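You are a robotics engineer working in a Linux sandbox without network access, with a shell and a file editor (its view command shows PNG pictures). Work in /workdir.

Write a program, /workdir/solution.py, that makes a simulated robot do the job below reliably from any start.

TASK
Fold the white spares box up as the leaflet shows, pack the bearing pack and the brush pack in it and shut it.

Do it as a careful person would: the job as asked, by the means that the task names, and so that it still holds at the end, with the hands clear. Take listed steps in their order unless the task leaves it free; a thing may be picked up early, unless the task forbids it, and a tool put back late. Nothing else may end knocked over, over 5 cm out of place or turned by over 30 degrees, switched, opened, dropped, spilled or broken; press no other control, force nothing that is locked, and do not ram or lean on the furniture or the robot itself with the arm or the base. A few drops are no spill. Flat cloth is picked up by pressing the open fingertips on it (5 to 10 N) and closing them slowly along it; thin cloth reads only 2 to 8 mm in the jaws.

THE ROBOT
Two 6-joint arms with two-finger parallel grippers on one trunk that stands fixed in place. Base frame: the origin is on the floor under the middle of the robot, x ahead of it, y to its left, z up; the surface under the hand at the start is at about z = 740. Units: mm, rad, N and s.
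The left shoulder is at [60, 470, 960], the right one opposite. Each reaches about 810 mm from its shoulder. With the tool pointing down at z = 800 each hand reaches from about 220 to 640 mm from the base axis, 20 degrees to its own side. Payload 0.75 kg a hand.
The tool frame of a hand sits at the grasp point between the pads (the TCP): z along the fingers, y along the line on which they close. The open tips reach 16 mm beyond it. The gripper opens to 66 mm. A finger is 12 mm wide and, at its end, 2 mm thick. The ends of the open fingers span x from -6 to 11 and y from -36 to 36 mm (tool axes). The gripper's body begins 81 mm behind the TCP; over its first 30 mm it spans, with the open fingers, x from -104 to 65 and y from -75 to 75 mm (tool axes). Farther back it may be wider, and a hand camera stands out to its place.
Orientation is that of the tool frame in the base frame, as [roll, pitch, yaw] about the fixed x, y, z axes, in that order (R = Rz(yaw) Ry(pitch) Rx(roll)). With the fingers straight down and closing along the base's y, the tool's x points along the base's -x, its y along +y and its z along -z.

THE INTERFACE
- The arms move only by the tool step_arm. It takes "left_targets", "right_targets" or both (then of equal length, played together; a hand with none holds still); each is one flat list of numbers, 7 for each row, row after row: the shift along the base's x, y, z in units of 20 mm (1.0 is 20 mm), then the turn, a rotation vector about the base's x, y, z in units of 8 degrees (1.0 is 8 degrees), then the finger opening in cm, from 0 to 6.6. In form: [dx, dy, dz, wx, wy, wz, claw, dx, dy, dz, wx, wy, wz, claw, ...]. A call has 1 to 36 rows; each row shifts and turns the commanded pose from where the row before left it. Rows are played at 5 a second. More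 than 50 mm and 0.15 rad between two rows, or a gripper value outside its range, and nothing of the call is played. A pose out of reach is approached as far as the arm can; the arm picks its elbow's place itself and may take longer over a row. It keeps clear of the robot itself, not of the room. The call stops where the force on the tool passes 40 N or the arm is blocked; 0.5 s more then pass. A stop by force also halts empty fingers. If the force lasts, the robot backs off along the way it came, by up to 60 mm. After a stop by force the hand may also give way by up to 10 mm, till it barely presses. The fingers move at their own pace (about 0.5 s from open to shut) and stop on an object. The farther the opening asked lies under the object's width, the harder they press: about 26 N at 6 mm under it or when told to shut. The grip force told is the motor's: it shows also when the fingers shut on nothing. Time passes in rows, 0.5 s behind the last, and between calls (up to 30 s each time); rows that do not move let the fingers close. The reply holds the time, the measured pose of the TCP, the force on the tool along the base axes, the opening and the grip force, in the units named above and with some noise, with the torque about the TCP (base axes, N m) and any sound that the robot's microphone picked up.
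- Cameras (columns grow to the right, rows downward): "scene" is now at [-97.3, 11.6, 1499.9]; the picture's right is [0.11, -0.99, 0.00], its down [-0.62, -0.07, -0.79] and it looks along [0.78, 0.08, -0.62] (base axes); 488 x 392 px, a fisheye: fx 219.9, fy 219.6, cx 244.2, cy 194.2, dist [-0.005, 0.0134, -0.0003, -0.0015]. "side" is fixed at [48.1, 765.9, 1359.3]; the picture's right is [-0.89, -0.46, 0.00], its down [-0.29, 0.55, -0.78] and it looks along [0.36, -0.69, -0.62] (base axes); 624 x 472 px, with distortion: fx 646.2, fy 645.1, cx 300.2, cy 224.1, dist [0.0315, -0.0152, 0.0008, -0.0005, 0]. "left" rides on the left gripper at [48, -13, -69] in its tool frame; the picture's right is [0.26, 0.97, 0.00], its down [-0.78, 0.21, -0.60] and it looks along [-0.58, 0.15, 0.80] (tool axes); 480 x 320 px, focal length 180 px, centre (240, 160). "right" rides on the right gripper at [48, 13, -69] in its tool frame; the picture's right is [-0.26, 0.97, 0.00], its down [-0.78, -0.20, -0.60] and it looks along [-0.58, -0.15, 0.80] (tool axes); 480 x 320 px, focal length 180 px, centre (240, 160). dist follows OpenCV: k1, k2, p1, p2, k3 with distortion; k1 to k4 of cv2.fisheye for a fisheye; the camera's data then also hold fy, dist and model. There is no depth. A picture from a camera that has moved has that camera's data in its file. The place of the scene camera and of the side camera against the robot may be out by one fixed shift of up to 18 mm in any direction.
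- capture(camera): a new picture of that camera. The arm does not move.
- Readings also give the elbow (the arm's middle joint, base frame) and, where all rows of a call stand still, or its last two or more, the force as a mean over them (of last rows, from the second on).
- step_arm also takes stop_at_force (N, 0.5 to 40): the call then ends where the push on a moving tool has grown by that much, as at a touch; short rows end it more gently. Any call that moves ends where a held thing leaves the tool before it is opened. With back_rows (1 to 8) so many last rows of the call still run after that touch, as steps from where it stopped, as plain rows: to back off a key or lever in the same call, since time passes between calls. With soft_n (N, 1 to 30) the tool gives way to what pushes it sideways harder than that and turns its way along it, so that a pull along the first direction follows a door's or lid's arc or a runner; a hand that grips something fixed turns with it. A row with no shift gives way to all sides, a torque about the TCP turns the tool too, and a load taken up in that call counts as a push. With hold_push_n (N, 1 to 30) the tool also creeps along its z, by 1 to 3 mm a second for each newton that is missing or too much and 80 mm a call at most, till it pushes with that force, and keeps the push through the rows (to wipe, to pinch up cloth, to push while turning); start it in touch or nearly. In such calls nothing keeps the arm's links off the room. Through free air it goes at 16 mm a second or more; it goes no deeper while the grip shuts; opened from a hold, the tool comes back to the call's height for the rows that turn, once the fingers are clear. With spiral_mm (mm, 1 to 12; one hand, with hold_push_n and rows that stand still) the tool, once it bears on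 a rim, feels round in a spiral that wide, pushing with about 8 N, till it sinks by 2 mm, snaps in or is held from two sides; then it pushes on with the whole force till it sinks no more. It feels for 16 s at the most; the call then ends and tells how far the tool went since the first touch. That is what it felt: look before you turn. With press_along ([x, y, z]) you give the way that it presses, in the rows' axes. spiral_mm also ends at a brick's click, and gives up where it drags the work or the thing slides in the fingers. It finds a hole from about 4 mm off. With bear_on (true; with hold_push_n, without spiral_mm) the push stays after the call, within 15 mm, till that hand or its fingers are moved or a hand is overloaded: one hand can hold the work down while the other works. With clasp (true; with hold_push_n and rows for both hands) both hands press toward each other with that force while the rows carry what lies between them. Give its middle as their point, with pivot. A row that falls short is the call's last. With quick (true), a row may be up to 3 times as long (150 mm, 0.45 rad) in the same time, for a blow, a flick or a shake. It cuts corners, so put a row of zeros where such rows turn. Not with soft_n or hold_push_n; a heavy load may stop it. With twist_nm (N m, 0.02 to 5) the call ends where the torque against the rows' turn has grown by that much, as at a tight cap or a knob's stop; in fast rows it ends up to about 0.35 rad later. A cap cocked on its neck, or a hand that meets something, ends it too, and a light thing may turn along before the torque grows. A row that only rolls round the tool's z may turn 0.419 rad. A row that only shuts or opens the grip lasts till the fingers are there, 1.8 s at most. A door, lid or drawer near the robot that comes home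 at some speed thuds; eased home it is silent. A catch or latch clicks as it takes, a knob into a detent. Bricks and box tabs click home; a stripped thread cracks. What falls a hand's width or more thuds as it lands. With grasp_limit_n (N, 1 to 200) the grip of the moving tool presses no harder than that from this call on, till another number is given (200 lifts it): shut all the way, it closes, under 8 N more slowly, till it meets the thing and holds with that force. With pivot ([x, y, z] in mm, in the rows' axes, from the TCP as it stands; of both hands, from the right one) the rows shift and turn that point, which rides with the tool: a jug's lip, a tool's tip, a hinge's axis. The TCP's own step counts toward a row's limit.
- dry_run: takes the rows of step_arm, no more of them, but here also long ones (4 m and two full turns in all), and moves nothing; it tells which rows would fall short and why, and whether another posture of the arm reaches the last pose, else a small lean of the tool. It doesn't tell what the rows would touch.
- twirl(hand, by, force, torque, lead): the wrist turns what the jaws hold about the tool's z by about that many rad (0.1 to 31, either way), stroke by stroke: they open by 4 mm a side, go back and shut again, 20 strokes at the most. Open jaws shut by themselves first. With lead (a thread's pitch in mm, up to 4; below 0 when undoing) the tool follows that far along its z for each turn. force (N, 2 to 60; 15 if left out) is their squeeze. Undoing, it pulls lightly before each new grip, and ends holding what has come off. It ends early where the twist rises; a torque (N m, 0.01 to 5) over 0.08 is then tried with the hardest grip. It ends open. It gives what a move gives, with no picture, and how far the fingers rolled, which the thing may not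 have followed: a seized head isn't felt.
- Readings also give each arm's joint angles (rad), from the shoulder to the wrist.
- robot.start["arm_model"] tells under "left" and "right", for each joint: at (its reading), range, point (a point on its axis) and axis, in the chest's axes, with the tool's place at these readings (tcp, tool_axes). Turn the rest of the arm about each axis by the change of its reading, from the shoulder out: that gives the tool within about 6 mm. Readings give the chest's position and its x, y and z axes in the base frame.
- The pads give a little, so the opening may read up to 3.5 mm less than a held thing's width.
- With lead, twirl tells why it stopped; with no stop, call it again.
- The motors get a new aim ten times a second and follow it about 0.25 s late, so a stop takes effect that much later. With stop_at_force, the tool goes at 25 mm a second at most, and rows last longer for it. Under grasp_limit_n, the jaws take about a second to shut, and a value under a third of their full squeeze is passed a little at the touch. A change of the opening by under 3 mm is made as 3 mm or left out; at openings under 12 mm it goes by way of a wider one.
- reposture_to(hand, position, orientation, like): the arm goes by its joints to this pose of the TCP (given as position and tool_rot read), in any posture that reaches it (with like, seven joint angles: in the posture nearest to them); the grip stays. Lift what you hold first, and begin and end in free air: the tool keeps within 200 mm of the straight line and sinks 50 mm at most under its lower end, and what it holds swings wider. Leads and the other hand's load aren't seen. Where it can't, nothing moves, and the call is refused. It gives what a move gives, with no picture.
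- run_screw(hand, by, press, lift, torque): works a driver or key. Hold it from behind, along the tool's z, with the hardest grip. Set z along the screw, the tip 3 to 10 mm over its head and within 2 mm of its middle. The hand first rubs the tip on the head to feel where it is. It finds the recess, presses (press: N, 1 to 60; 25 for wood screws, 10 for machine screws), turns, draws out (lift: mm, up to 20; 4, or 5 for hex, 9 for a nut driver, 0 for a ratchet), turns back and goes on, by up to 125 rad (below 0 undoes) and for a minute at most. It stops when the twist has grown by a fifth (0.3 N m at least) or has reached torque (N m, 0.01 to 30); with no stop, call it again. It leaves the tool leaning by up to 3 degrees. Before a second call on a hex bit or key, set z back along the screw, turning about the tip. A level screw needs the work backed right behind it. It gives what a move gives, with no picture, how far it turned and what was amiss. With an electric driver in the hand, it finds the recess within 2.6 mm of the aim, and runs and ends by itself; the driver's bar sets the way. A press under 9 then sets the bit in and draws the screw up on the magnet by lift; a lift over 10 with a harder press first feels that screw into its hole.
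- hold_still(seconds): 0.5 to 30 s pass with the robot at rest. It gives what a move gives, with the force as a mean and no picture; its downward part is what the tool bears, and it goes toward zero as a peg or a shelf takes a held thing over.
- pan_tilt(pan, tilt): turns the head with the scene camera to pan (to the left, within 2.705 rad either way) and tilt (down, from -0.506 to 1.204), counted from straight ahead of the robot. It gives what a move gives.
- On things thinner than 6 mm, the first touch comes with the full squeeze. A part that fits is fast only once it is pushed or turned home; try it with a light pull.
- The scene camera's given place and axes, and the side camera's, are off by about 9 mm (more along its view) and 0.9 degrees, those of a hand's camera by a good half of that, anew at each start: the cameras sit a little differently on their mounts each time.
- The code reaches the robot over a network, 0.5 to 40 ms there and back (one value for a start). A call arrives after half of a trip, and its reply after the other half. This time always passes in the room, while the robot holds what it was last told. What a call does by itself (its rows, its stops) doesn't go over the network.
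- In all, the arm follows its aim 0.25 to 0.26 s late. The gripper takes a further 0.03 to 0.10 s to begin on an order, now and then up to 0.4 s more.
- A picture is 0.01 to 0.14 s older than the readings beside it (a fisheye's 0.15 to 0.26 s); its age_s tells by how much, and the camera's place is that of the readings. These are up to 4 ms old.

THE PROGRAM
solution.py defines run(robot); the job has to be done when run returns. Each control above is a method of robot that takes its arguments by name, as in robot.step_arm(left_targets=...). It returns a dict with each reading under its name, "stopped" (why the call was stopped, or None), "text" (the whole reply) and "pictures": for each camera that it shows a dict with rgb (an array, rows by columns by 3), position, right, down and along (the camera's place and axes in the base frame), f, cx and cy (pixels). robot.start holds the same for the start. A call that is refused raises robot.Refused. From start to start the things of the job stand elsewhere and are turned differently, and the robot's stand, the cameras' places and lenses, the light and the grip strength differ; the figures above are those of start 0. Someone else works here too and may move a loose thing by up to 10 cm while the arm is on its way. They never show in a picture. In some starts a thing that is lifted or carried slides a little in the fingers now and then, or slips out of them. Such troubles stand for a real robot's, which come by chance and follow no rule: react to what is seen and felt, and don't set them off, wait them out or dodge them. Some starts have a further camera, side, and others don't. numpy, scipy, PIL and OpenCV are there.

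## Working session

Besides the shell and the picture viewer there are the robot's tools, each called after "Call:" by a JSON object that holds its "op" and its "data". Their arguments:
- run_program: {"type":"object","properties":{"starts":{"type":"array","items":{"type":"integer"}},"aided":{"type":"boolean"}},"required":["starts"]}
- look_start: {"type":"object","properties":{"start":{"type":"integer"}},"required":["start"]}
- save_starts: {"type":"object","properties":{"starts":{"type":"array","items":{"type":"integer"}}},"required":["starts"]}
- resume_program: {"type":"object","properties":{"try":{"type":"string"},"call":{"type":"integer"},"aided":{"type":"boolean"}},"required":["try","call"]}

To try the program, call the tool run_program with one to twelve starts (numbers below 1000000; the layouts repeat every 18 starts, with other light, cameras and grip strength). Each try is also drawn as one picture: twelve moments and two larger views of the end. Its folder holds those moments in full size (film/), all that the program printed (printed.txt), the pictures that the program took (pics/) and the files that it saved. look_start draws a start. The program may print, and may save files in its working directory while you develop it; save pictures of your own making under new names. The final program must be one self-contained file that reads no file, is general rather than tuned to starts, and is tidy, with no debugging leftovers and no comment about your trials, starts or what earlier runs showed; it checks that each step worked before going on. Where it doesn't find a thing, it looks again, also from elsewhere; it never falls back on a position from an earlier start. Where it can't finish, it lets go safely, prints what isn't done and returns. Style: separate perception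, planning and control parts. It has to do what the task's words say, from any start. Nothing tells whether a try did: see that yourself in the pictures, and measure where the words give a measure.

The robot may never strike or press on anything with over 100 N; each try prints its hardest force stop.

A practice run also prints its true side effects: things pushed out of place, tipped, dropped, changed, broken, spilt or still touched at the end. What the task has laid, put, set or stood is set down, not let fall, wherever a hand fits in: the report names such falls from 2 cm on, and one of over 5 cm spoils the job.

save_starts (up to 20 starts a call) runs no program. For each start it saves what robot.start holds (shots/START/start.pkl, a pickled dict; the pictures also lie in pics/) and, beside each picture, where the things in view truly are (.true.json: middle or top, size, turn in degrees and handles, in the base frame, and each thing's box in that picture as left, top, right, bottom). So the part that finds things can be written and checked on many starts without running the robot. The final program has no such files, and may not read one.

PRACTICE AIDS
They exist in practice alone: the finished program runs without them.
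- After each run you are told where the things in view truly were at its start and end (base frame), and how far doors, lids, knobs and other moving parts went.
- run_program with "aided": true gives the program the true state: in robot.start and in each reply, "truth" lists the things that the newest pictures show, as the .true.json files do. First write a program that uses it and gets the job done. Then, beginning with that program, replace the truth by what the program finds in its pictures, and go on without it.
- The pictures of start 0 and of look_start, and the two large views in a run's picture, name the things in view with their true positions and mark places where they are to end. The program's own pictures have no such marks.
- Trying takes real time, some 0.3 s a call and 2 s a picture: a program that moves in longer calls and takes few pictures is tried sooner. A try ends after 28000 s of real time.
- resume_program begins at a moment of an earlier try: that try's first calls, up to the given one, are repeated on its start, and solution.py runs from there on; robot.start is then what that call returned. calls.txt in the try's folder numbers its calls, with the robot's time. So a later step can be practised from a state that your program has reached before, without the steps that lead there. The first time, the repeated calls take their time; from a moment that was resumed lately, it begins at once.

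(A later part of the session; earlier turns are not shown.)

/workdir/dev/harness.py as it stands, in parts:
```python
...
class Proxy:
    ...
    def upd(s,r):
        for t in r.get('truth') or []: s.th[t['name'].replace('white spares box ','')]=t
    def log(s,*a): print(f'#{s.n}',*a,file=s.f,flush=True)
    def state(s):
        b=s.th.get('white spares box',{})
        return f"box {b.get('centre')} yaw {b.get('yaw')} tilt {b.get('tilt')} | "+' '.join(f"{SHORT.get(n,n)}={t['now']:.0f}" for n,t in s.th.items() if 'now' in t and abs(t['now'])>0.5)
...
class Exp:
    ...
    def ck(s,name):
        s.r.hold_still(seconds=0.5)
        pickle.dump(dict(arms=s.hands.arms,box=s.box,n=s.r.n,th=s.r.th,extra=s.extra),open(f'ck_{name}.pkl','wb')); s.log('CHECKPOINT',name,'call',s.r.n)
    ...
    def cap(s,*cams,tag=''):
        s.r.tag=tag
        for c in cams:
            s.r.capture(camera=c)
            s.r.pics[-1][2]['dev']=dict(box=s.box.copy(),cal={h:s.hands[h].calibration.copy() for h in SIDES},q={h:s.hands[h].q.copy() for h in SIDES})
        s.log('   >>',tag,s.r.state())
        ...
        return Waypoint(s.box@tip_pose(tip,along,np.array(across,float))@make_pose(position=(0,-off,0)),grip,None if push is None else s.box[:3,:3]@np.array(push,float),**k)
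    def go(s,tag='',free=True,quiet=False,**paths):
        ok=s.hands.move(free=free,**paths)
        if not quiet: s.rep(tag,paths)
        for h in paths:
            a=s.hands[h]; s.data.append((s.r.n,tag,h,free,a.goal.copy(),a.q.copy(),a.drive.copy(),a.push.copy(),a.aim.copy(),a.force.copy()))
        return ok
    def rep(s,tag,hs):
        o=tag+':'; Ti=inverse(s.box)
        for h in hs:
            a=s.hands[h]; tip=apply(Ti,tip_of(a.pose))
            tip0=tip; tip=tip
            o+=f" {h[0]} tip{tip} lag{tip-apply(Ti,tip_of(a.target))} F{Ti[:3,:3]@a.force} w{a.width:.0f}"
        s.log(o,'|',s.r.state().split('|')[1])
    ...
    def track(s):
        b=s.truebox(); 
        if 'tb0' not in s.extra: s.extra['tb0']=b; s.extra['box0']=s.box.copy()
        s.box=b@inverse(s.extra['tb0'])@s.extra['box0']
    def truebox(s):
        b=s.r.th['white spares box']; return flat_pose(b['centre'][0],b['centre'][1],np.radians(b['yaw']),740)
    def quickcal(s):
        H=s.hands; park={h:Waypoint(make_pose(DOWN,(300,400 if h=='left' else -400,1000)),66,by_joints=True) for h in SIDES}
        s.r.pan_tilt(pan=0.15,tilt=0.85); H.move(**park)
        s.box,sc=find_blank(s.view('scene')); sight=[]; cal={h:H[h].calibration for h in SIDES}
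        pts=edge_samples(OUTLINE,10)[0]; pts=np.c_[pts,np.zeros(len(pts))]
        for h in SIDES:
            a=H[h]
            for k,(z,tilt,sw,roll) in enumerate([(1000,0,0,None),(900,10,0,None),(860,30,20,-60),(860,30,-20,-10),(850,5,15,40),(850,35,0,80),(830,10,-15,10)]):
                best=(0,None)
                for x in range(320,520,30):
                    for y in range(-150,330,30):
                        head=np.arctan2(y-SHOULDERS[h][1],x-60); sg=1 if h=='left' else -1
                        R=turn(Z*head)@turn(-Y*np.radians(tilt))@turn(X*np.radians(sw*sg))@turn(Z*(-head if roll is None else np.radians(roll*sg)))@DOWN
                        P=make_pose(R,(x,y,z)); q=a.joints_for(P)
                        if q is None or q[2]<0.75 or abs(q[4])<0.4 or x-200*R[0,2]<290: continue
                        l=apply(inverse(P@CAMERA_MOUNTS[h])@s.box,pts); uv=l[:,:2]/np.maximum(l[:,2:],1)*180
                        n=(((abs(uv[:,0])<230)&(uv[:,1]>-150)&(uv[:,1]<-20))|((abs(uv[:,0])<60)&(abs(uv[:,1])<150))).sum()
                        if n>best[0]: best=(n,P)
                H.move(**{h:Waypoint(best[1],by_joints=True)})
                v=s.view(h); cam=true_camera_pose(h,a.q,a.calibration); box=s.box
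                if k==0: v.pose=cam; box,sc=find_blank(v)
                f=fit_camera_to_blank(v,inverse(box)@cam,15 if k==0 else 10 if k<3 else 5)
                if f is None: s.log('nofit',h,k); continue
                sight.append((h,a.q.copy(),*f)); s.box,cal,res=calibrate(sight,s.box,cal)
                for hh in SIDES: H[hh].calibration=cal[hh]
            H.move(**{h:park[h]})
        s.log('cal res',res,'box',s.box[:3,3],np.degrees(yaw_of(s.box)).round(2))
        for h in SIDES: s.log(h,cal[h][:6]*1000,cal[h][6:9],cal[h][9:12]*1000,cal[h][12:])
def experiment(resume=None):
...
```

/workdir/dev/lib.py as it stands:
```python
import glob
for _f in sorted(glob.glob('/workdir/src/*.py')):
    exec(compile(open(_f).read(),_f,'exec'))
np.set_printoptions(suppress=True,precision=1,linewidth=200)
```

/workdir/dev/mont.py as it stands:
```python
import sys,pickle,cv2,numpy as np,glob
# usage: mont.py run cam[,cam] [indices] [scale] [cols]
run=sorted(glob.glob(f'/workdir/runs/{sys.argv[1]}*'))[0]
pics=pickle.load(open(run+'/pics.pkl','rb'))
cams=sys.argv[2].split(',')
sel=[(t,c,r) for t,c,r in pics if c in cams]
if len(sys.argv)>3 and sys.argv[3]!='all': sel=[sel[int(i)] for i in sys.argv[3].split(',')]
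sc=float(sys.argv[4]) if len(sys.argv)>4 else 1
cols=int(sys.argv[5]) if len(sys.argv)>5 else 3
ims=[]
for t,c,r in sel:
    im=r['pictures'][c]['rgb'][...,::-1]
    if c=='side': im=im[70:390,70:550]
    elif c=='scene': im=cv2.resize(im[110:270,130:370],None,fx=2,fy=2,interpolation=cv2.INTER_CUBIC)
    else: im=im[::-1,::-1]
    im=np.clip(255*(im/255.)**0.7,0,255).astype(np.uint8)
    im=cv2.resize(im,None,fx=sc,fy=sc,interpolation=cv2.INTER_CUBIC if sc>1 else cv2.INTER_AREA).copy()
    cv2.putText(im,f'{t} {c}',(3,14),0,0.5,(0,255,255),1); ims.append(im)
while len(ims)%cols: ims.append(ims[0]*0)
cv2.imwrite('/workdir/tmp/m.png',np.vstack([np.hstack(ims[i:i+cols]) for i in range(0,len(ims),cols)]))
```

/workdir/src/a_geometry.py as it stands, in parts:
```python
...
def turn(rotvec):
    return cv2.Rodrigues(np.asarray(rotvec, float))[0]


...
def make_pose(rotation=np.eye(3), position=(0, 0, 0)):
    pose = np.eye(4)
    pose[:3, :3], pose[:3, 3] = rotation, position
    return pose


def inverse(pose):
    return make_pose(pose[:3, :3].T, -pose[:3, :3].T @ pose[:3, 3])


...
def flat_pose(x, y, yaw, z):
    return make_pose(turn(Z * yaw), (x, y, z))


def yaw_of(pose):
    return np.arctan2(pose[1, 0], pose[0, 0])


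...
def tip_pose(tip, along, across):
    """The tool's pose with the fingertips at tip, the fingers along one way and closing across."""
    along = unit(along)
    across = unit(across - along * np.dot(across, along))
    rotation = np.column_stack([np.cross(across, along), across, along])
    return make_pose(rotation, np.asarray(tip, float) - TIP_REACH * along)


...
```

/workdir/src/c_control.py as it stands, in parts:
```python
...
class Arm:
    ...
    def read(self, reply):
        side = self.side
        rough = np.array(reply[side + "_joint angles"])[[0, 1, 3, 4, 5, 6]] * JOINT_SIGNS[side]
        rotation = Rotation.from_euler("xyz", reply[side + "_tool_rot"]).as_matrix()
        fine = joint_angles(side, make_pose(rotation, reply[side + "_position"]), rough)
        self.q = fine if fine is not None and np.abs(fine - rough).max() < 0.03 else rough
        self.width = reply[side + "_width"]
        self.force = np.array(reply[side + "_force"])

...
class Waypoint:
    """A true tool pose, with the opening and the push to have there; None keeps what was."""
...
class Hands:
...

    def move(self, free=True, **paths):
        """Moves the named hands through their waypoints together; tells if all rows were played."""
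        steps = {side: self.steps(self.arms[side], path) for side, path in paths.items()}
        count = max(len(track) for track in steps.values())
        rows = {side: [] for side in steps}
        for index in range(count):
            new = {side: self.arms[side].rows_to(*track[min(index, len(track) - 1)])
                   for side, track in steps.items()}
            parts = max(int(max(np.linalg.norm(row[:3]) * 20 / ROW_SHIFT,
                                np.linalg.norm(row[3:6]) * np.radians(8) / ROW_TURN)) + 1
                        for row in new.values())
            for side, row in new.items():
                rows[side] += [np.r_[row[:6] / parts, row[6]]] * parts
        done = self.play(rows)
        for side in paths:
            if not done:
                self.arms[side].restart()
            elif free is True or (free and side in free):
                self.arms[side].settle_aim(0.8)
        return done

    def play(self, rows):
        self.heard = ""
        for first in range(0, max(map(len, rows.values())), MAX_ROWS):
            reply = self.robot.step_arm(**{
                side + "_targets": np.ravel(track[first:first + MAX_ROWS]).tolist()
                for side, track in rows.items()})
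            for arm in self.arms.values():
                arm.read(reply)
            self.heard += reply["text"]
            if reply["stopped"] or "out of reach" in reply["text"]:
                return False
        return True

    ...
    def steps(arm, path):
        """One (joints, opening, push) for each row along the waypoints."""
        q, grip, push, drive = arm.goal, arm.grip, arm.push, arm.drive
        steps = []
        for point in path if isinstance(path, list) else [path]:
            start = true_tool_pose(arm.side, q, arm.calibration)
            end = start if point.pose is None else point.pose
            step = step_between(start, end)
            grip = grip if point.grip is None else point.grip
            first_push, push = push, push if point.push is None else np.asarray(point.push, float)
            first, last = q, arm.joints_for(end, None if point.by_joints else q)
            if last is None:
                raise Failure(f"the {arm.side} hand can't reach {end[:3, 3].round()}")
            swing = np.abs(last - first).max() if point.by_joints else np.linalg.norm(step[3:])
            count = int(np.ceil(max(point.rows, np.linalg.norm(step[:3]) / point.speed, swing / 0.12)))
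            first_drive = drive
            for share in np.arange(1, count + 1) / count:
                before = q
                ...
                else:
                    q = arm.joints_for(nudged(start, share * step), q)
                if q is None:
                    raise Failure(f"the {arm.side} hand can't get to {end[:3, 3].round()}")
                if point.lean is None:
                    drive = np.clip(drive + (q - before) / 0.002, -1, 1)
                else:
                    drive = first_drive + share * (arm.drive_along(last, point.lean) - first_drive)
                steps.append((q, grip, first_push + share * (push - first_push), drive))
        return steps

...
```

View /workdir/tmp/m.png

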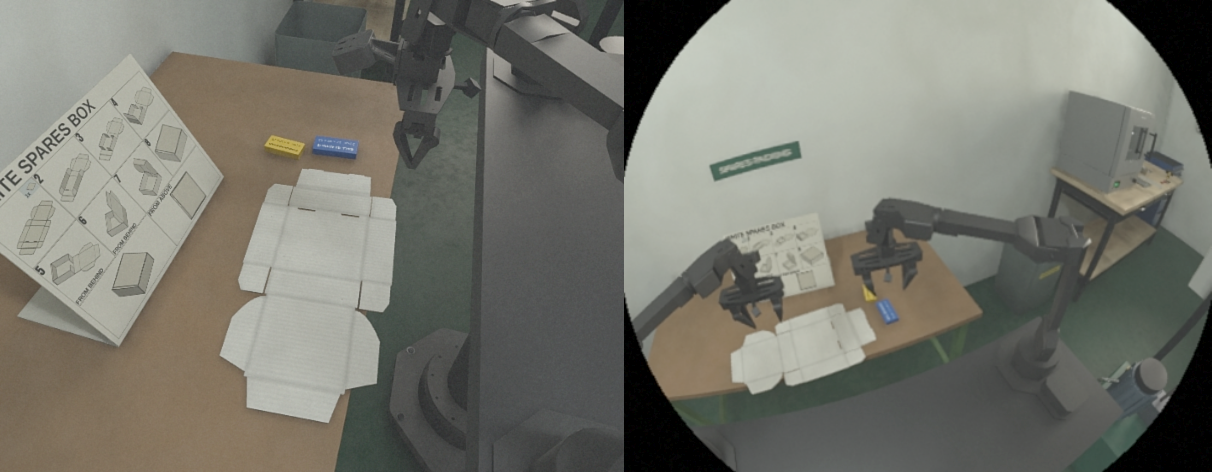

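```bash
cd /workdir; cat > solution.py <<'EOF'
import sys; sys.path.insert(0,'/workdir/dev')
from harness import *
@experiment(('007','cal'))
def run(e):
    W=e.W; e.track()
    def L(th,z=0,grip=None,w=66,u=-74,**k):
        t=np.radians(th)
        return W([u,40,5.4+z],[-np.sin(t),0,-np.cos(t)],[np.cos(t),0,np.sin(-t)],grip,off=w/2,**k)
    e.go('hover',left=L(-2.4,80,66,by_joints=True),quiet=True)
    e.go('h2',left=L(-2.4,20),quiet=True)
    e.go('h3',left=L(-2.4,6))
    e.go('press',free=False,left=[L(-2.4,0,rows=2),L(-2.4,0,push=[0,0,-22],rows=2)])
    e.cap('left','side',tag='down')
    e.go('close',free=False,left=L(-2.4,0,58,w=62,u=-75.5,rows=4))
    e.cap('left',tag='closed')
    for a in (2,6,10,15,20,25,30,35):
        e.go(f'a{a}',free=False,left=L(a,0,w=62,u=-75.5,rows=3))
        e.log('   grip force',e.r.last['left_finger_force'],e.r.last['left_width'],e.r.last['left_wrist_torque'])
        if a in(10,25,35): e.cap('left','side',tag=f'a{a}')
    e.go('open',free=False,left=L(35,0,66,w=66,u=-75.5,rows=4))
    e.go('up',left=L(35,40,w=66,u=-75.5,push=[0,0,0],speed=10))
    e.cap('side','left',tag='rel')
    e.r.hold_still(seconds=10)
    e.cap('side',tag='rel10')
EOF
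```

```text
(no output)
```

Call:
{"op": "resume_program", "data": {"try": "runs/007_start7", "call": 34, "aided": true}}

```text
start 7: the program ran to its end; ended at 90 s after 28 calls; force stops 0; side effects: none; picture: runs/012_start7/film.png
truly, at the start (base frame, mm): white spares box middle [476.0, 82.0, 741.0], turned 12.0 degrees; bearing pack middle [326.0, -228.0, 748.0], turned 3.0 degrees; white spares box inside top [475.0, 83.0, 743.0], turned 12.0 degrees; brush pack middle [459.0, -205.0, 748.0], turned 6.0 degrees; white spares box left front ear middle [392.0, -46.0, 741.0], turned to -0.0 degrees (shut 90.0, open 0.0); white spares box left back ear middle [346.0, 164.0, 741.0], turned to 0.0 degrees (shut 90.0, open 0.0); white spares box inner wall middle [512.0, -85.0, 741.0], turned to -0.0 degrees (shut 90.0, open 0.0); white spares box left side middle [369.0, 59.0, 741.0], turned to -0.0 degrees (shut 90.0, open 0.0); white spares box wall top middle [506.0, -55.0, 741.0], turned to -0.0 degrees (shut 90.0, open 0.0); white spares box front wall middle [499.0, -25.0, 741.0], turned to -0.0 degrees (shut 90.0, open 0.0); white spares box left lid wing middle [334.0, 273.0, 741.0], turned to 0.0 degrees (shut 90.0, open 0.0); white spares box back wall middle [453.0, 189.0, 741.0], turned to -0.0 degrees (shut 90.0, open 0.0); white spares box lid middle [430.0, 290.0, 741.0], turned to 0.0 degrees (shut 90.0, open 0.0); white spares box right front ear middle [605.0, 0.0, 741.0], turned to -0.0 degrees (shut 90.0, open 0.0); white spares box right back ear middle [559.0, 210.0, 741.0], turned to 0.0 degrees (shut 90.0, open 0.0); white spares box right side middle [582.0, 105.0, 741.0], turned to -0.0 degrees (shut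 90.0, open 0.0)
truly, at the end (base frame, mm): white spares box middle [475.0, 79.0, 741.0], turned 13.0 degrees; bearing pack middle [326.0, -228.0, 748.0], turned 3.0 degrees; white spares box inside top [475.0, 81.0, 743.0], turned 13.0 degrees; brush pack middle [459.0, -205.0, 748.0], turned 6.0 degrees; white spares box left side middle [370.0, 55.0, 748.0], turned to 13.9 degrees (shut 90.0, open 0.0); white spares box left back ear middle [346.0, 160.0, 748.0], turned to 0.1 degrees (shut 90.0, open 0.0); white spares box back wall middle [451.0, 186.0, 742.0], turned to 0.1 degrees (shut 90.0, open 0.0); white spares box left front ear middle [394.0, -50.0, 748.0], turned to 0.0 degrees (shut 90.0, open 0.0); white spares box front wall middle [500.0, -27.0, 742.0], turned to 0.2 degrees (shut 90.0, open 0.0); white spares box left lid wing middle [331.0, 268.0, 742.0], turned to 0.0 degrees (shut 90.0, open 0.0); white spares box wall top middle [507.0, -57.0, 742.0], turned to 0.0 degrees (shut 90.0, open 0.0); white spares box right side middle [582.0, 104.0, 741.0], turned to -0.0 degrees (shut 90.0, open 0.0); white spares box lid middle [427.0, 287.0, 742.0], turned to -0.1 degrees (shut 90.0, open 0.0); white spares box right back ear middle [557.0, 209.0, 742.0], turned to 0.1 degrees (shut 90.0, open 0.0); white spares box inner wall middle [514.0, -87.0, 742.0], turned to 0.0 degrees (shut 90.0, open 0.0); white spares box right front ear middle [606.0, -1.0, 742.0], turned to 0.0 degrees (shut 90.0, open 0.0)
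truly, parts that move: white spares box left front ear turns from 90 (shut) to 0 (open) degrees: -0 at the start, -0 to -0 on the way, 0 at the end; white spares box left back ear turns from 90 (shut) to 0 (open) degrees: 0 at the start, 0 to 0.1 on the way, 0.1 at the end; white spares box inner wall turns from 90 (shut) to 0 (open) degrees: -0 at the start, -0 to -0 on the way, 0 at the end; white spares box left side turns from 90 (shut) to 0 (open) degrees: -0 at the start, -0 to 35.8 on the way, 13.9 at the end; white spares box wall top turns from 90 (shut) to 0 (open) degrees: -0 at the start, -0 to -0 on the way, 0 at the end; white spares box front wall turns from 90 (shut) to 0 (open) degrees: -0 at the start, -0 to 0.2 on the way, 0.2 at the end; white spares box left lid wing turns from 90 (shut) to 0 (open) degrees: 0 at the start, 0 to 0 on the way, 0 at the end; white spares box back wall turns from 90 (shut) to 0 (open) degrees: -0 at the start, -0 to 0.3 on the way, 0.1 at the end
```

```bash
cd /workdir; cat runs/012_start7/log.txt; python3 dev/mont.py 012 left,side all 0.8 4
```

```text
#37 h3: l tip[-108.9   43.9    7.6] lag[-1.9  3.9 -2.4] F[-1.4  2.2  1.7] w66 |  
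#38 press: l tip[-108.    42.5    2.7] lag[-1.   2.5 -1.3] F[ 1.6  0.5 32.2] w66 |  
#40    >> down box [476.0, 81.0, 741.0] yaw 12.0 tilt 0 | 
#41 close: l tip[-109.4   42.3    2.7] lag[-2.9  2.3 -1.4] F[-4.7  8.3 29.4] w61 |  
#42    >> closed box [474.0, 80.0, 741.0] yaw 12.0 tilt 0 | 
#43 a2: l tip[-109.1   42.1    5.1] lag[-2.7  2.1 -1.4] F[-7.6 12.2 26.2] w61 |  L=5
#43    grip force 9.1 60.8 [0.37, -0.86, -0.01]
#44 a6: l tip[-108.7   41.3    7.2] lag[-2.3  1.3 -1.4] F[-7.7 11.3 25.2] w61 |  L=9
#44    grip force 8.4 60.8 [0.35, -0.88, 0.03]
#45 a10: l tip[-107.8   41.     9.1] lag[-1.7  1.  -1.6] F[-8.4 12.9 26.7] w60 |  L=14
#45    grip force 7.5 60.5 [0.34, -0.93, 0.06]
#47    >> a10 box [475.0, 80.0, 741.0] yaw 13.0 tilt 0 | L=14
#48 a15: l tip[-106.8   40.9   11.8] lag[-1.4  0.9 -1.6] F[-9.1 11.8 27. ] w60 |  L=19
#48    grip force 6.5 60.2 [0.33, -0.88, 0.02]
#49 a20: l tip[-105.8   40.7   14.3] lag[-1.1  0.7 -1.7] F[-8.5 11.7 26.1] w60 |  L=25
#49    grip force 5.5 59.6 [0.31, -0.82, -0.01]
#50 a25: l tip[-104.5   40.5   16.5] lag[-0.9  0.5 -2. ] F[-8.4 11.8 27. ] w59 |  L=30
#50    grip force 3.8 59.4 [0.31, -0.74, -0.09]
#52    >> a25 box [476.0, 79.0, 741.0] yaw 13.0 tilt 0 | L=30
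#53 a30: l tip[-102.8   40.2   19. ] lag[-0.4  0.2 -1.9] F[-9.4 12.4 27. ] w59 |  L=36
#53    grip force 2.3 58.8 [0.28, -0.71, -0.1]
#54 a35: l tip[-100.8   39.8   20.6] lag[ 0.1 -0.2 -2.6] F[-6.9  9.9 25.8] w56 |  L=14
#54    grip force 0.1 55.7 [0.25, -0.45, 0.07]
#56    >> a35 box [475.0, 79.0, 741.0] yaw 13.0 tilt 0 | L=14
#57 open: l tip[-103.6   39.2   23. ] lag[-1.1 -0.8 -1.3] F[ 0.1 -0.6 18.7] w64 |  L=14
#58 up: l tip[-103.5   33.2   62.3] lag[-1.  -6.8 -2. ] F[-0.9  1.1 -2.1] w66 |  L=14
#60    >> rel box [475.0, 79.0, 741.0] yaw 13.0 tilt 0 | L=14
#62    >> rel10 box [475.0, 79.0, 741.0] yaw 13.0 tilt 0 | L=14
```

View /workdir/tmp/m.png

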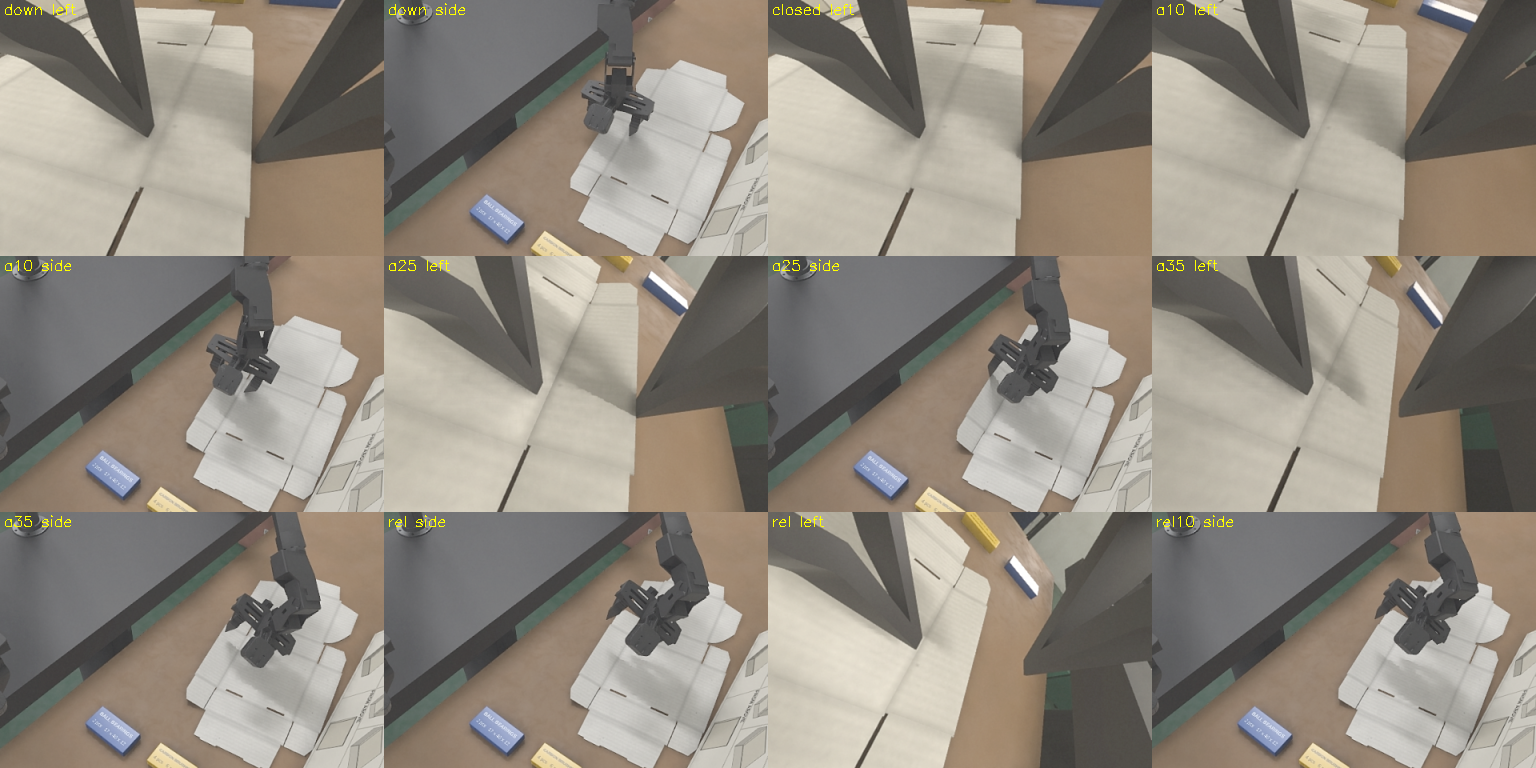

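```bash
cd /workdir; python3 - <<'EOF'
import re
s=open('src/c_control.py').read()
s=s.replace('def move(self, free=True, **paths):','def move(self, free=True, options=None, **paths):')
s=s.replace('done = self.play(rows)','done = self.play(rows, options or {})')
s=s.replace('def play(self, rows):','def play(self, rows, options):')
s=s.replace('reply = self.robot.step_arm(**{','reply = self.robot.step_arm(**options, **{')
s=s.replace('''        self.force = np.array(reply[side + "_force"])''','''        self.squeeze = reply[side + "_finger_force"]
        self.force = np.array(reply[side + "_force"])''')
open('src/c_control.py','w').write(s)
s=open('dev/harness.py').read()
s=s.replace("def go(s,tag='',free=True,quiet=False,**paths):","def go(s,tag='',free=True,quiet=False,opt=None,**paths):").replace("s.hands.move(free=free,**paths)","s.hands.move(free=free,options=opt,**paths)")
s=s.replace("w{a.width:.0f}\"","w{a.width:.1f}/{a.squeeze:.0f}N\"")
open('dev/harness.py','w').write(s)
EOF
cat > solution.py <<'EOF'
import sys; sys.path.insert(0,'/workdir/dev')
from harness import *
@experiment(('007','cal'))
def run(e):
    W=e.W; e.track()
    def L(th,z=0,grip=None,w=66,u=-74.5,**k):
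        t=np.radians(th)
        return W([u,40,4.5+z],[-np.sin(t),0,-np.cos(t)],[np.cos(t),0,np.sin(-t)],grip,off=w/2,**k)
    G=lambda tag,p,**k:e.go(tag,free=False,left=p,**k)
    e.go('hover',left=L(-2.4,80,66,by_joints=True),quiet=True)
    e.go('h2',left=L(-2.4,20),quiet=True)
    e.go('h3',left=L(-2.4,6))
    G('press',[L(-2.4,0,rows=2),L(-2.4,0,push=[0,0,-20],rows=2)])
    G('close',L(-2.4,0,55,w=62,rows=4),opt=dict(grasp_limit_n=8))
    G('roll',L(20,w=61,rows=5)); G('roll',L(42,w=60,rows=5))
    G('open',L(42,0,66,rows=3)); G('back',L(0,rows=6))
    e.cap('left',tag='back1')
    for w in (58,54,50): G(f'close{w}',L(0,0,w,w=max(w,57),rows=3))
    G('roll',L(20,w=56,rows=5)); G('roll',L(42,w=55,rows=5))
    e.cap('left',tag='roll2')
    G('open',L(42,0,60,w=60,rows=3)); G('back',L(0,w=60,rows=6))
    e.cap('left',tag='back2')
    for w in (50,44,38,32,26,20,14): G(f'close{w}',L(0,0,w,w=max(w,e.hands['left'].width-6),rows=3))
    e.cap('left',tag='closed')
    for t in (10,20,26): G(f'over{t}',L(t,0,8,w=max(8,e.hands['left'].width-3),rows=3))
    e.cap('left',tag='over')
    G('open',L(10,0,36,w=36,rows=6))
    e.go('up',left=[L(10,0,w=36,push=[0,0,0]),L(5,80,w=36,speed=10)])
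    e.cap('side','left',tag='rel')
EOF
```

```text
(no output)
```

Call:
{"op": "resume_program", "data": {"try": "runs/007_start7", "call": 34, "aided": true}}

```text
start 7: the program ran to its end; ended at 118 s after 35 calls; force stops 1, the hardest at 48 N; side effects: none; picture: runs/013_start7/film.png
truly, at the start (base frame, mm): white spares box middle [476.0, 82.0, 741.0], turned 12.0 degrees; bearing pack middle [326.0, -228.0, 748.0], turned 3.0 degrees; white spares box inside top [475.0, 83.0, 743.0], turned 12.0 degrees; brush pack middle [459.0, -205.0, 748.0], turned 6.0 degrees; white spares box left front ear middle [392.0, -46.0, 741.0], turned to -0.0 degrees (shut 90.0, open 0.0); white spares box left back ear middle [346.0, 164.0, 741.0], turned to 0.0 degrees (shut 90.0, open 0.0); white spares box inner wall middle [512.0, -85.0, 741.0], turned to -0.0 degrees (shut 90.0, open 0.0); white spares box left side middle [369.0, 59.0, 741.0], turned to -0.0 degrees (shut 90.0, open 0.0); white spares box wall top middle [506.0, -55.0, 741.0], turned to -0.0 degrees (shut 90.0, open 0.0); white spares box front wall middle [499.0, -25.0, 741.0], turned to -0.0 degrees (shut 90.0, open 0.0); white spares box left lid wing middle [334.0, 273.0, 741.0], turned to 0.0 degrees (shut 90.0, open 0.0); white spares box back wall middle [453.0, 189.0, 741.0], turned to -0.0 degrees (shut 90.0, open 0.0); white spares box lid middle [430.0, 290.0, 741.0], turned to 0.0 degrees (shut 90.0, open 0.0); white spares box right front ear middle [605.0, 0.0, 741.0], turned to -0.0 degrees (shut 90.0, open 0.0); white spares box right back ear middle [559.0, 210.0, 741.0], turned to 0.0 degrees (shut 90.0, open 0.0); white spares box right side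 middle [582.0, 105.0, 741.0], turned to -0.0 degrees (shut 90.0, open 0.0)
truly, at the end (base frame, mm): white spares box middle [483.0, 81.0, 741.0], turned 11.0 degrees; bearing pack middle [326.0, -228.0, 748.0], turned 3.0 degrees; white spares box inside top [483.0, 83.0, 743.0], turned 11.0 degrees; brush pack middle [459.0, -205.0, 748.0], turned 6.0 degrees; white spares box left side middle [387.0, 63.0, 764.0], turned to 54.2 degrees (shut 90.0, open 0.0); white spares box left back ear middle [367.0, 168.0, 764.0], turned to 0.1 degrees (shut 90.0, open 0.0); white spares box back wall middle [463.0, 188.0, 741.0], turned to -0.0 degrees (shut 90.0, open 0.0); white spares box left front ear middle [408.0, -43.0, 764.0], turned to -0.0 degrees (shut 90.0, open 0.0); white spares box left lid wing middle [346.0, 275.0, 742.0], turned to 0.0 degrees (shut 90.0, open 0.0); white spares box front wall middle [504.0, -26.0, 742.0], turned to 0.2 degrees (shut 90.0, open 0.0); white spares box lid middle [443.0, 290.0, 741.0], turned to 0.0 degrees (shut 90.0, open 0.0); white spares box wall top middle [510.0, -57.0, 742.0], turned to -0.1 degrees (shut 90.0, open 0.0); white spares box right side middle [591.0, 101.0, 742.0], turned to 0.3 degrees (shut 90.0, open 0.0); white spares box right back ear middle [570.0, 207.0, 742.0], turned to 0.1 degrees (shut 90.0, open 0.0); white spares box inner wall middle [515.0, -87.0, 742.0], turned to -0.1 degrees (shut 90.0, open 0.0); white spares box right front ear middle [611.0, -4.0, 742.0], turned to 0.7 degrees (shut 90.0, open 0.0)
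truly, parts that move: white spares box left front ear turns from 90 (shut) to 0 (open) degrees: -0 at the start, -0 to -0 on the way, -0 at the end; white spares box left back ear turns from 90 (shut) to 0 (open) degrees: 0 at the start, 0 to 0.1 on the way, 0.1 at the end; white spares box inner wall turns from 90 (shut) to 0 (open) degrees: -0 at the start, -0.1 to -0 on the way, -0.1 at the end; white spares box left side turns from 90 (shut) to 0 (open) degrees: -0 at the start, -0 to 106.5 on the way, 54.2 at the end; white spares box wall top turns from 90 (shut) to 0 (open) degrees: -0 at the start, -0.1 to -0 on the way, -0.1 at the end; white spares box front wall turns from 90 (shut) to 0 (open) degrees: -0 at the start, -0 to 0.7 on the way, 0.2 at the end; white spares box left lid wing turns from 90 (shut) to 0 (open) degrees: 0 at the start, 0 to 0 on the way, 0 at the end; white spares box back wall turns from 90 (shut) to 0 (open) degrees: -0 at the start, -0 to 0.3 on the way, -0 at the end
```

```bash
cd /workdir; cat runs/013_start7/log.txt; python3 dev/mont.py 013 left,side all 0.8 4
```

```text
#37 h3: l tip[-110.6   43.8    5.9] lag[-3.1  3.8 -3.2] F[-1.8  2.9  1.6] w66.1/0N |  
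#38 press: l tip[-108.5   41.8    2.9] lag[-1.   1.8 -0.2] F[ 0.9  1.1 30.8] w65.8/0N |  
#39 close: l tip[-110.4   41.4    2.8] lag[-5.   1.4 -0.4] F[-9.9 13.7 27.5] w61.9/5N |  
#40 roll: l tip[-105.4   39.3   14.2] lag[-2.2 -0.7 -0.8] F[-8.8 12.  26.6] w59.4/7N |  L=25
#41 roll: l tip[-98.1  38.7  23.7] lag[-1.3 -1.3 -0.9] F[-10.   12.1  26.6] w56.8/7N |  L=49
#42 open: l tip[-100.1   37.5   26.1] lag[-1.1 -2.5 -0.5] F[ 1.1 -1.1 18.1] w63.3/0N |  L=19
#43 back: l tip[-109.6   37.3    4.2] lag[-2.1 -2.7 -0.3] F[ 1.6 -5.3 12.8] w65.5/0N |  L=19
#44    >> back1 box [478.0, 79.0, 741.0] yaw 13.0 tilt 0 | L=19
#45 close58: l tip[-106.7   37.8    3.7] lag[-3.2 -2.2 -0.8] F[-6.9  4.7 21.6] w59.1/0N |  L=19
#46 close54: l tip[-104.9   37.8    3.9] lag[-1.9 -2.2 -0.6] F[-7.4  6.4 21.3] w56.0/8N |  L=20
#47 close50: l tip[-104.6   37.6    4. ] lag[-1.6 -2.4 -0.5] F[-5.8  4.9 24. ] w56.0/8N |  L=20
#48 roll: l tip[-101.9   38.    13.5] lag[-1.1 -2.  -0.5] F[-7.3  9.5 24.2] w54.0/7N |  L=42
#49 roll: l tip[-96.9  37.9  21.4] lag[-2.  -2.1 -1.5] F[-10.6  10.9  25.1] w49.3/0N |  L=65
#50    >> roll2 box [478.0, 79.0, 741.0] yaw 13.0 tilt 0 | L=65
#51 open: l tip[-99.5  37.1  24. ] lag[-2.7 -2.9 -0.6] F[ 0.1  0.8 18.3] w57.1/0N |  L=30
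#52 back: l tip[-107.9   36.6    4.3] lag[-3.4 -3.4 -0.2] F[-1.  -3.2 13.9] w59.1/0N |  L=30
#53    >> back2 box [479.0, 79.0, 741.0] yaw 13.0 tilt 0 | L=30
#54 close50: l tip[-103.9   37.     3.9] lag[-2.9 -3.  -0.6] F[-6.3  5.6 22.8] w50.1/0N |  L=30
#55 close44: l tip[-102.7   37.     3.9] lag[-6.2 -3.  -0.6] F[-10.3   8.2  24.9] w47.6/8N |  L=31
#56 close38: l tip[-101.3   36.4    3.9] lag[-6.  -3.6 -0.6] F[-9.6  8.4 24.7] w47.3/6N |  L=32
#57 close32: l tip[-100.4   35.9    3.6] lag[-5.3 -4.1 -0.9] F[-8.2  5.1 25. ] w46.8/6N |  L=32
#58 close26: l tip[-93.1  36.4   3.9] lag[ 1.8 -3.6 -0.6] F[-1.  -0.3 18.3] w31.9/5N |  L=53
#59 close20: l tip[-87.9  36.4   4. ] lag[-0.5 -3.6 -0.5] F[-1.8 -0.5 22.1] w22.1/3N |  L=65
#60 close14: l tip[-84.1  36.3   3.9] lag[-1.5 -3.7 -0.6] F[-4.6  2.1 20.4] w14.0/3N |  L=74
#61    >> closed box [481.0, 78.0, 741.0] yaw 13.0 tilt 0 | L=74
#62 over10: l tip[-81.1  36.5   4.9] lag[-1.2 -3.5 -0.5] F[-4.9  5.2 21.9] w8.1/1N |  L=90
#63 over20: l tip[-80.1  36.8   5.6] lag[-1.8 -3.2 -0.3] F[-6.8  7.7 24.5] w7.3/0N |  L=100
#64 over26: l tip[-79.7  36.6   5.6] lag[-1.6 -3.4 -0.6] F[-8.2  8.3 24.7] w7.0/0N |  L=106
#65    >> over box [481.0, 78.0, 741.0] yaw 13.0 tilt 0 | L=106
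#66    !! stopped in row 2 (left hand): the force on the tool passed its limit at 48 N (the readings are from after the stop); the commanded pose is now the measured one stops so far: 1, the hardest at 48 N stopped in row 2 (left hand): the force on the tool passed its limit at 48 N (the readings are from after the stop); the commanded pose is now the measured one
#66 open: l tip[-87.7  33.6  14.3] lag[0. 0. 0.] F[-3.   4.4  5.3] w32.8/3N |  L=75 F=1 RF=1
#67    !! None stops so far: 1, the hardest at 48 N
#67 up: l tip[-92.7  42.   78. ] lag[-0.3  2.  -8.1] F[-0.6  0.  -4. ] w35.8/0N |  L=54 RF=1
#69    >> rel box [483.0, 81.0, 741.0] yaw 11.0 tilt 0 | L=54 RF=1
```

```bash
cd /workdir; python3 - <<'EOF'
s=open('src/c_control.py').read()
s=s.replace('''            grip = grip if point.grip is None else point.grip
''','''            first_grip, grip = grip, grip if point.grip is None else point.grip
''')
s=s.replace('''                steps.append((q, grip, first_push''','''                steps.append((q, first_grip + share * (grip - first_grip), first_push''')
open('src/c_control.py','w').write(s)
s=open('dev/harness.py').read()
s=s.replace("s.th[t['name'].replace('white spares box ','')]=t","s.th[t['name'].replace('white spares box ','')]=dict(t,n=s.n)")
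a=s.index("    def truebox(s):"); b=s.index("    def quickcal")
s=s[:a]+'''    def truebox(s):
        th=s.r.th; P={'left side':(-81.5,0),'right side':(81.5,0),'front wall':(0,-81.5),'back wall':(0,81.5),'white spares box':(0,0)}
        n=max(th[k].get('n',0) for k in P if k in th); ks=[k for k in P if k in th and th[k].get('n',0)==n]
        if n<s.r.n-1 or len(ks)<3:
            s.r.capture(camera='scene'); s.r.pics.pop(); n=s.r.n; ks=[k for k in P if k in th and th[k].get('n',0)==n]
        A=np.array([P[k] for k in ks]); B=np.array([th[k].get('pivot',th[k]['centre'])[:2] for k in ks])
        if len(ks)<2: b=th['white spares box']; return flat_pose(b['centre'][0],b['centre'][1],np.radians(b['yaw']),740)
        a=A-A.mean(0); b=B-B.mean(0); yaw=np.arctan2((a[:,0]*b[:,1]-a[:,1]*b[:,0]).sum(),(a*b).sum())
        return flat_pose(*(B.mean(0)-turn(Z*yaw)[:2,:2]@A.mean(0)),yaw,740)
'''+s[b:]
s=s.replace("        s.box=b@inverse(s.extra['tb0'])@s.extra['box0']","        s.box=s.extra['box0']@inverse(s.extra['tb0'])@b")
s+='''
HINGE={'L':(-81.5,0,0,56),'R':(81.5,0,180,56),'I':(0,-143.4,90,54.6),'K':(0,290,-90,48),'LW':(-77,230,0,47.5),'RW':(77,230,180,47.5)}
class Hinge:
    """frame: x inward, z up"""
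    def __init__(s,e,name,shift=0,flip=1):
        u,v,a,s.r=HINGE[name]; s.e=e; s.T=flat_pose(u,v,np.radians(a),0)@make_pose(position=(0,shift,0)); s.flip=flip
    def W(s,x,z,th,off,grip=None,side=0,push=None,**k):
        """off>0: (x,z) is the inner finger's pad end; off<0: the outer's"""
        t=np.radians(th); R=turn(X*np.radians(side))@turn(Y*t)
        P=s.e.box@s.T@tip_pose([x,0,z],R@-Z,R@X*s.flip)@make_pose(position=(0,-off*s.flip,0))
        return Waypoint(P,grip,None if push is None else (s.e.box@s.T)[:3,:3]@np.array(push,float),**k)
def pinch_roll(e,h,H,top=42,z0=4.5,tag=''):
    G=lambda t,p,free=False,**k:e.go(tag+t,free=free,**{h:p},**k)
    w=min(66,H.r+10); A=lambda th,z=0,w=w,**k:H.W(6.5,z0+z,th,w/2,**k)
    G('h1',A(-2.4,80,grip=w,by_joints=True),True,quiet=True); G('h2',A(-2.4,20),True,quiet=True); G('h3',A(-2.4,7),True,quiet=True)
    G('press',[A(-2.4,rows=2),A(-2.4,push=[0,0,-18],rows=2)])
    G('close',[A(-2.4,w=w-4,grip=w-13,rows=1),A(-2.4,w=w-4,rows=3)],opt=dict(grasp_limit_n=8))
    G('roll',A(top,w=w-8,rows=10))
    G('back',[A(top-10,grip=66,w=66,rows=4),A(0,w=66,rows=5)])
def arc(H,a0,a1,dip=17,z0=2.0,bias=3,th=0,side=0,step=8,grip=66):
    out=[]
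    for a in np.linspace(a0,a1,int(abs(a1-a0)/step)+2):
        t=np.radians(a)
        if a<=90: x,z=-H.r*np.cos(t)-1.5*np.sin(t)+bias*np.cos(t),max(H.r*np.sin(t)-dip,1)
        else: r=H.r-dip; x,z=-r*np.cos(t)-1.5*np.sin(t),r*np.sin(t)-1.5*np.cos(t)
        out.append(H.W(x,z+z0+1.5,th,-grip/2,side=side,speed=8))
    return out
'''
open('dev/harness.py','w').write(s)
EOF
cat > solution.py <<'EOF'
import sys; sys.path.insert(0,'/workdir/dev')
from harness import *
@experiment(('007','cal'))
def run(e):
    W=e.W; e.track()
    S=lambda z,**k:W([0,40,z],[0,0,-1],[1,0,0],**k)
    e.go('h',left=S(80,by_joints=True,grip=66),quiet=True); e.go('h',left=S(20),quiet=True); e.go('h',left=S(9),quiet=True)
    e.go('press',free=False,left=S(4.5,push=[0,0,-8],rows=3))
    e.box=flat_pose(400,100,0,e.box[2,3])
    e.go('slide',free=False,left=S(4.5,speed=8))
    e.go('up',left=[S(5,push=[0,0,0]),S(80)])
    e.track(); e.log(e.box[:3,3],np.degrees(yaw_of(e.box)),e.r.state())
    e.ck('flat')
    H=Hinge(e,'L',55)
    pinch_roll(e,'left',H)
    ah,yh=[0.1,0.7,-1],[0,1,0]; hp=np.array([10,-55,0.])
    e.go('hov',right=W(hp+[0,0,100],ah,yh,0,by_joints=True),quiet=True); e.go('h2',right=W(hp+[0,0,20],ah,yh),quiet=True); e.go('h3',right=W(hp+[0,0,10],ah,yh),quiet=True)
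    e.go('hold',free=False,right=[W(hp+[0,0,5],ah,yh),W(hp+[0,0,5],ah,yh,push=[0,0,-18])])
    e.track()
    G=lambda t,p,**k:e.go(t,free=False,left=p,**k)
    G('unload',H.W(-59,4,0,-33,push=[0,0,0]))
    G('a60',arc(H,20,60,side=-8)); G('a110',arc(H,60,110,side=-15)); G('rel',arc(H,110,45,bias=-6,side=-15))
    G('a110',arc(H,50,110,side=-15)); e.r.hold_still(seconds=20); G('rel20s',arc(H,110,45,bias=-6,side=-15))
    G('a140',arc(H,50,140,side=-15)); e.cap('side','left',tag='140'); G('rel',arc(H,140,60,bias=-6,side=-15))
    G('a165',arc(H,60,165,side=-15)); e.cap('side','left',tag='165'); G('rel',arc(H,165,70,bias=-6,side=-15))
    e.r.hold_still(seconds=20)
    e.cap('side','left',tag='rel')
EOF
```

```text
(no output)
```

Call:
{"op": "resume_program", "data": {"try": "runs/007_start7", "call": 34, "aided": true}}

```text
start 7: the program ran to its end; ended at 156 s after 37 calls; force stops 0; side effects: spares box is still touched; picture: runs/014_start7/film.png
truly, at the start (base frame, mm): white spares box middle [476.0, 82.0, 741.0], turned 12.0 degrees; bearing pack middle [326.0, -228.0, 748.0], turned 3.0 degrees; white spares box inside top [475.0, 83.0, 743.0], turned 12.0 degrees; brush pack middle [459.0, -205.0, 748.0], turned 6.0 degrees; white spares box left front ear middle [392.0, -46.0, 741.0], turned to -0.0 degrees (shut 90.0, open 0.0); white spares box left back ear middle [346.0, 164.0, 741.0], turned to 0.0 degrees (shut 90.0, open 0.0); white spares box inner wall middle [512.0, -85.0, 741.0], turned to -0.0 degrees (shut 90.0, open 0.0); white spares box left side middle [369.0, 59.0, 741.0], turned to -0.0 degrees (shut 90.0, open 0.0); white spares box wall top middle [506.0, -55.0, 741.0], turned to -0.0 degrees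 (shut 90.0, open 0.0); white spares box front wall middle [499.0, -25.0, 741.0], turned to -0.0 degrees (shut 90.0, open 0.0); white spares box left lid wing middle [334.0, 273.0, 741.0], turned to 0.0 degrees (shut 90.0, open 0.0); white spares box back wall middle [453.0, 189.0, 741.0], turned to -0.0 degrees (shut 90.0, open 0.0); white spares box lid middle [430.0, 290.0, 741.0], turned to 0.0 degrees (shut 90.0, open 0.0); white spares box right front ear middle [605.0, 0.0, 741.0], turned to -0.0 degrees (shut 90.0, open 0.0); white spares box right back ear middle [559.0, 210.0, 741.0], turned to 0.0 degrees (shut 90.0, open 0.0); white spares box right side middle [582.0, 105.0, 741.0], turned to -0.0 degrees (shut 90.0, open 0.0)
truly, at the end (base frame, mm): white spares box middle [435.0, 91.0, 741.0], turned 9.0 degrees; bearing pack middle [326.0, -228.0, 748.0], turned 3.0 degrees; white spares box inside top [435.0, 93.0, 743.0], turned 9.0 degrees; brush pack middle [459.0, -205.0, 748.0], turned 6.0 degrees; white spares box front wall middle [452.0, -17.0, 742.0], turned to 0.1 degrees (shut 90.0, open 0.0); white spares box left side middle [350.0, 78.0, 769.0], turned to 80.4 degrees (shut 90.0, open 0.0); white spares box left back ear middle [325.0, 181.0, 767.0], turned to -16.2 degrees (shut 90.0, open 0.0); white spares box wall top middle [457.0, -47.0, 742.0], turned to -0.0 degrees (shut 90.0, open 0.0); white spares box back wall middle [418.0, 199.0, 742.0], turned to 0.1 degrees (shut 90.0, open 0.0); white spares box left front ear middle [359.0, -29.0, 767.0], turned to -16.2 degrees (shut 90.0, open 0.0); white spares box inner wall middle [462.0, -77.0, 742.0], turned to -0.0 degrees (shut 90.0, open 0.0); white spares box right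 front ear middle [560.0, 2.0, 742.0], turned to 0.0 degrees (shut 90.0, open 0.0); white spares box right side middle [543.0, 109.0, 742.0], turned to 0.1 degrees (shut 90.0, open 0.0); white spares box left lid wing middle [303.0, 289.0, 742.0], turned to 0.0 degrees (shut 90.0, open 0.0); white spares box lid middle [401.0, 302.0, 742.0], turned to -0.2 degrees (shut 90.0, open 0.0); white spares box right back ear middle [525.0, 215.0, 742.0], turned to 0.1 degrees (shut 90.0, open 0.0)
truly, parts that move: white spares box left front ear turns from 90 (shut) to 0 (open) degrees: -0 at the start, -26 to -0 on the way, -16.2 at the end; white spares box left back ear turns from 90 (shut) to 0 (open) degrees: 0 at the start, -26 to 0.1 on the way, -16.2 at the end; white spares box inner wall turns from 90 (shut) to 0 (open) degrees: -0 at the start, -0 to -0 on the way, -0 at the end; white spares box left side turns from 90 (shut) to 0 (open) degrees: -0 at the start, -0 to 147.2 on the way, 80.4 at the end; white spares box wall top turns from 90 (shut) to 0 (open) degrees: -0 at the start, -0 to -0 on the way, -0 at the end; white spares box front wall turns from 90 (shut) to 0 (open) degrees: -0 at the start, -0 to 0.3 on the way, 0.1 at the end; white spares box left lid wing turns from 90 (shut) to 0 (open) degrees: 0 at the start, 0 to 0 on the way, 0 at the end; white spares box back wall turns from 90 (shut) to 0 (open) degrees: -0 at the start, -0 to 0.4 on the way, 0.1 at the end
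```

```bash
cd /workdir; cat runs/014_start7/log.txt; python3 dev/mont.py 014 left,side all 0.8 4
```

```text
#39 press: l tip[-0.9 41.2  3.9] lag[-0.9  1.2 -0.6] F[-3.3  4.9 15.9] w66.1/0N |  
#40 slide: l tip[ 4.5 39.   4.8] lag[ 4.5 -1.   0.3] F[ 5.9 -4.4 -0.5] w65.8/0N |  
#41 up: l tip[ 8.  32.8 85.1] lag[ 8.  -7.2  5.1] F[ 0.4  0.7 -2.1] w66.1/0N |  
#41 [433.6  95.  739.5] 8.79566511213536 box [430.0, 93.0, 741.0] yaw 9.0 tilt 0 | 
#42 CHECKPOINT flat call 42
#46 press: l tip[-108.9   57.7    2.7] lag[-0.9  2.7 -0.4] F[-1.6  0.2 23.8] w66.1/0N |  
#47 close: l tip[-107.1   57.3    2.8] lag[-1.2  2.3 -0.4] F[-9.4  9.  22.2] w61.9/9N |  
#48 roll: l tip[-95.6  55.9  24. ] lag[0.9 0.9 0.1] F[-7.8  9.  24.2] w57.4/6N |  L=50
#49 back: l tip[-107.6   54.4    4.4] lag[ 0.4 -0.6 -0.1] F[ 1.6 -5.   9.1] w65.8/0N |  L=21
#53 hold: r tip[ 11.2 -54.5   4.5] lag[ 1.2  0.5 -0.5] F[ 4.2  2.9 17. ] w0.0/26N |  L=21
#54 unload: l tip[-105.    51.7    6.6] lag[ 2.5 -3.3  2.6] F[-2.2  4.8  1.4] w66.1/0N |  L=21
#55 a60: l tip[-76.8  51.   34. ] lag[-0.5 -4.  -1. ] F[-3.3 -0.9 -6.4] w66.1/0N |  L=60
#56 a110: l tip[-37.9  50.2  40.8] lag[-1.4 -4.8  0.1] F[-7.9  6.5  3. ] w66.1/0N |  L=110
#57 rel: l tip[-90.1  54.1  28. ] lag[ 3.3 -0.9  1.9] F[0.4 0.6 1.7] w66.1/0N |  L=55
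#58 a110: l tip[-37.3  50.8  41. ] lag[-0.8 -4.2  0.4] F[-7.9  5.1  2.7] w66.1/0N |  L=111
#60 rel20s: l tip[-91.5  52.8  28.5] lag[ 1.9 -2.2  2.4] F[ 2.2 -0.9  2.5] w66.1/0N |  L=67
#61 a140: l tip[-21.7  50.7  32.1] lag[-2.2 -4.3  2.4] F[-9.5  8.3  6.9] w66.1/0N |  LF=-3 LB=-3 L=137
#63    >> 140 box [434.0, 92.0, 741.0] yaw 10.0 tilt 0 | LF=-4 LB=-4 L=137
#64 rel: l tip[-77.3  50.3  38.7] lag[ 3.5 -4.7  3.7] F[ 3.7 -3.7 -2.6] w66.1/0N |  LF=-1 LB=-1 L=73
#65 a165: l tip[-17.   49.7  25.7] lag[-5.8 -5.3 10.7] F[-15.4  15.8  23.6] w66.1/1N |  LF=-25 LB=-25 L=147
#67    >> 165 box [435.0, 91.0, 741.0] yaw 9.0 tilt 0 | LF=-26 LB=-26 L=147
#68 rel: l tip[-67.   50.6  41.6] lag[ 4.1 -4.4  2.5] F[ 4.7 -4.5 -2.2] w66.1/0N |  LF=-16 LB=-16 L=80
#71    >> rel box [435.0, 91.0, 741.0] yaw 9.0 tilt 0 | LF=-16 LB=-16 L=80
```

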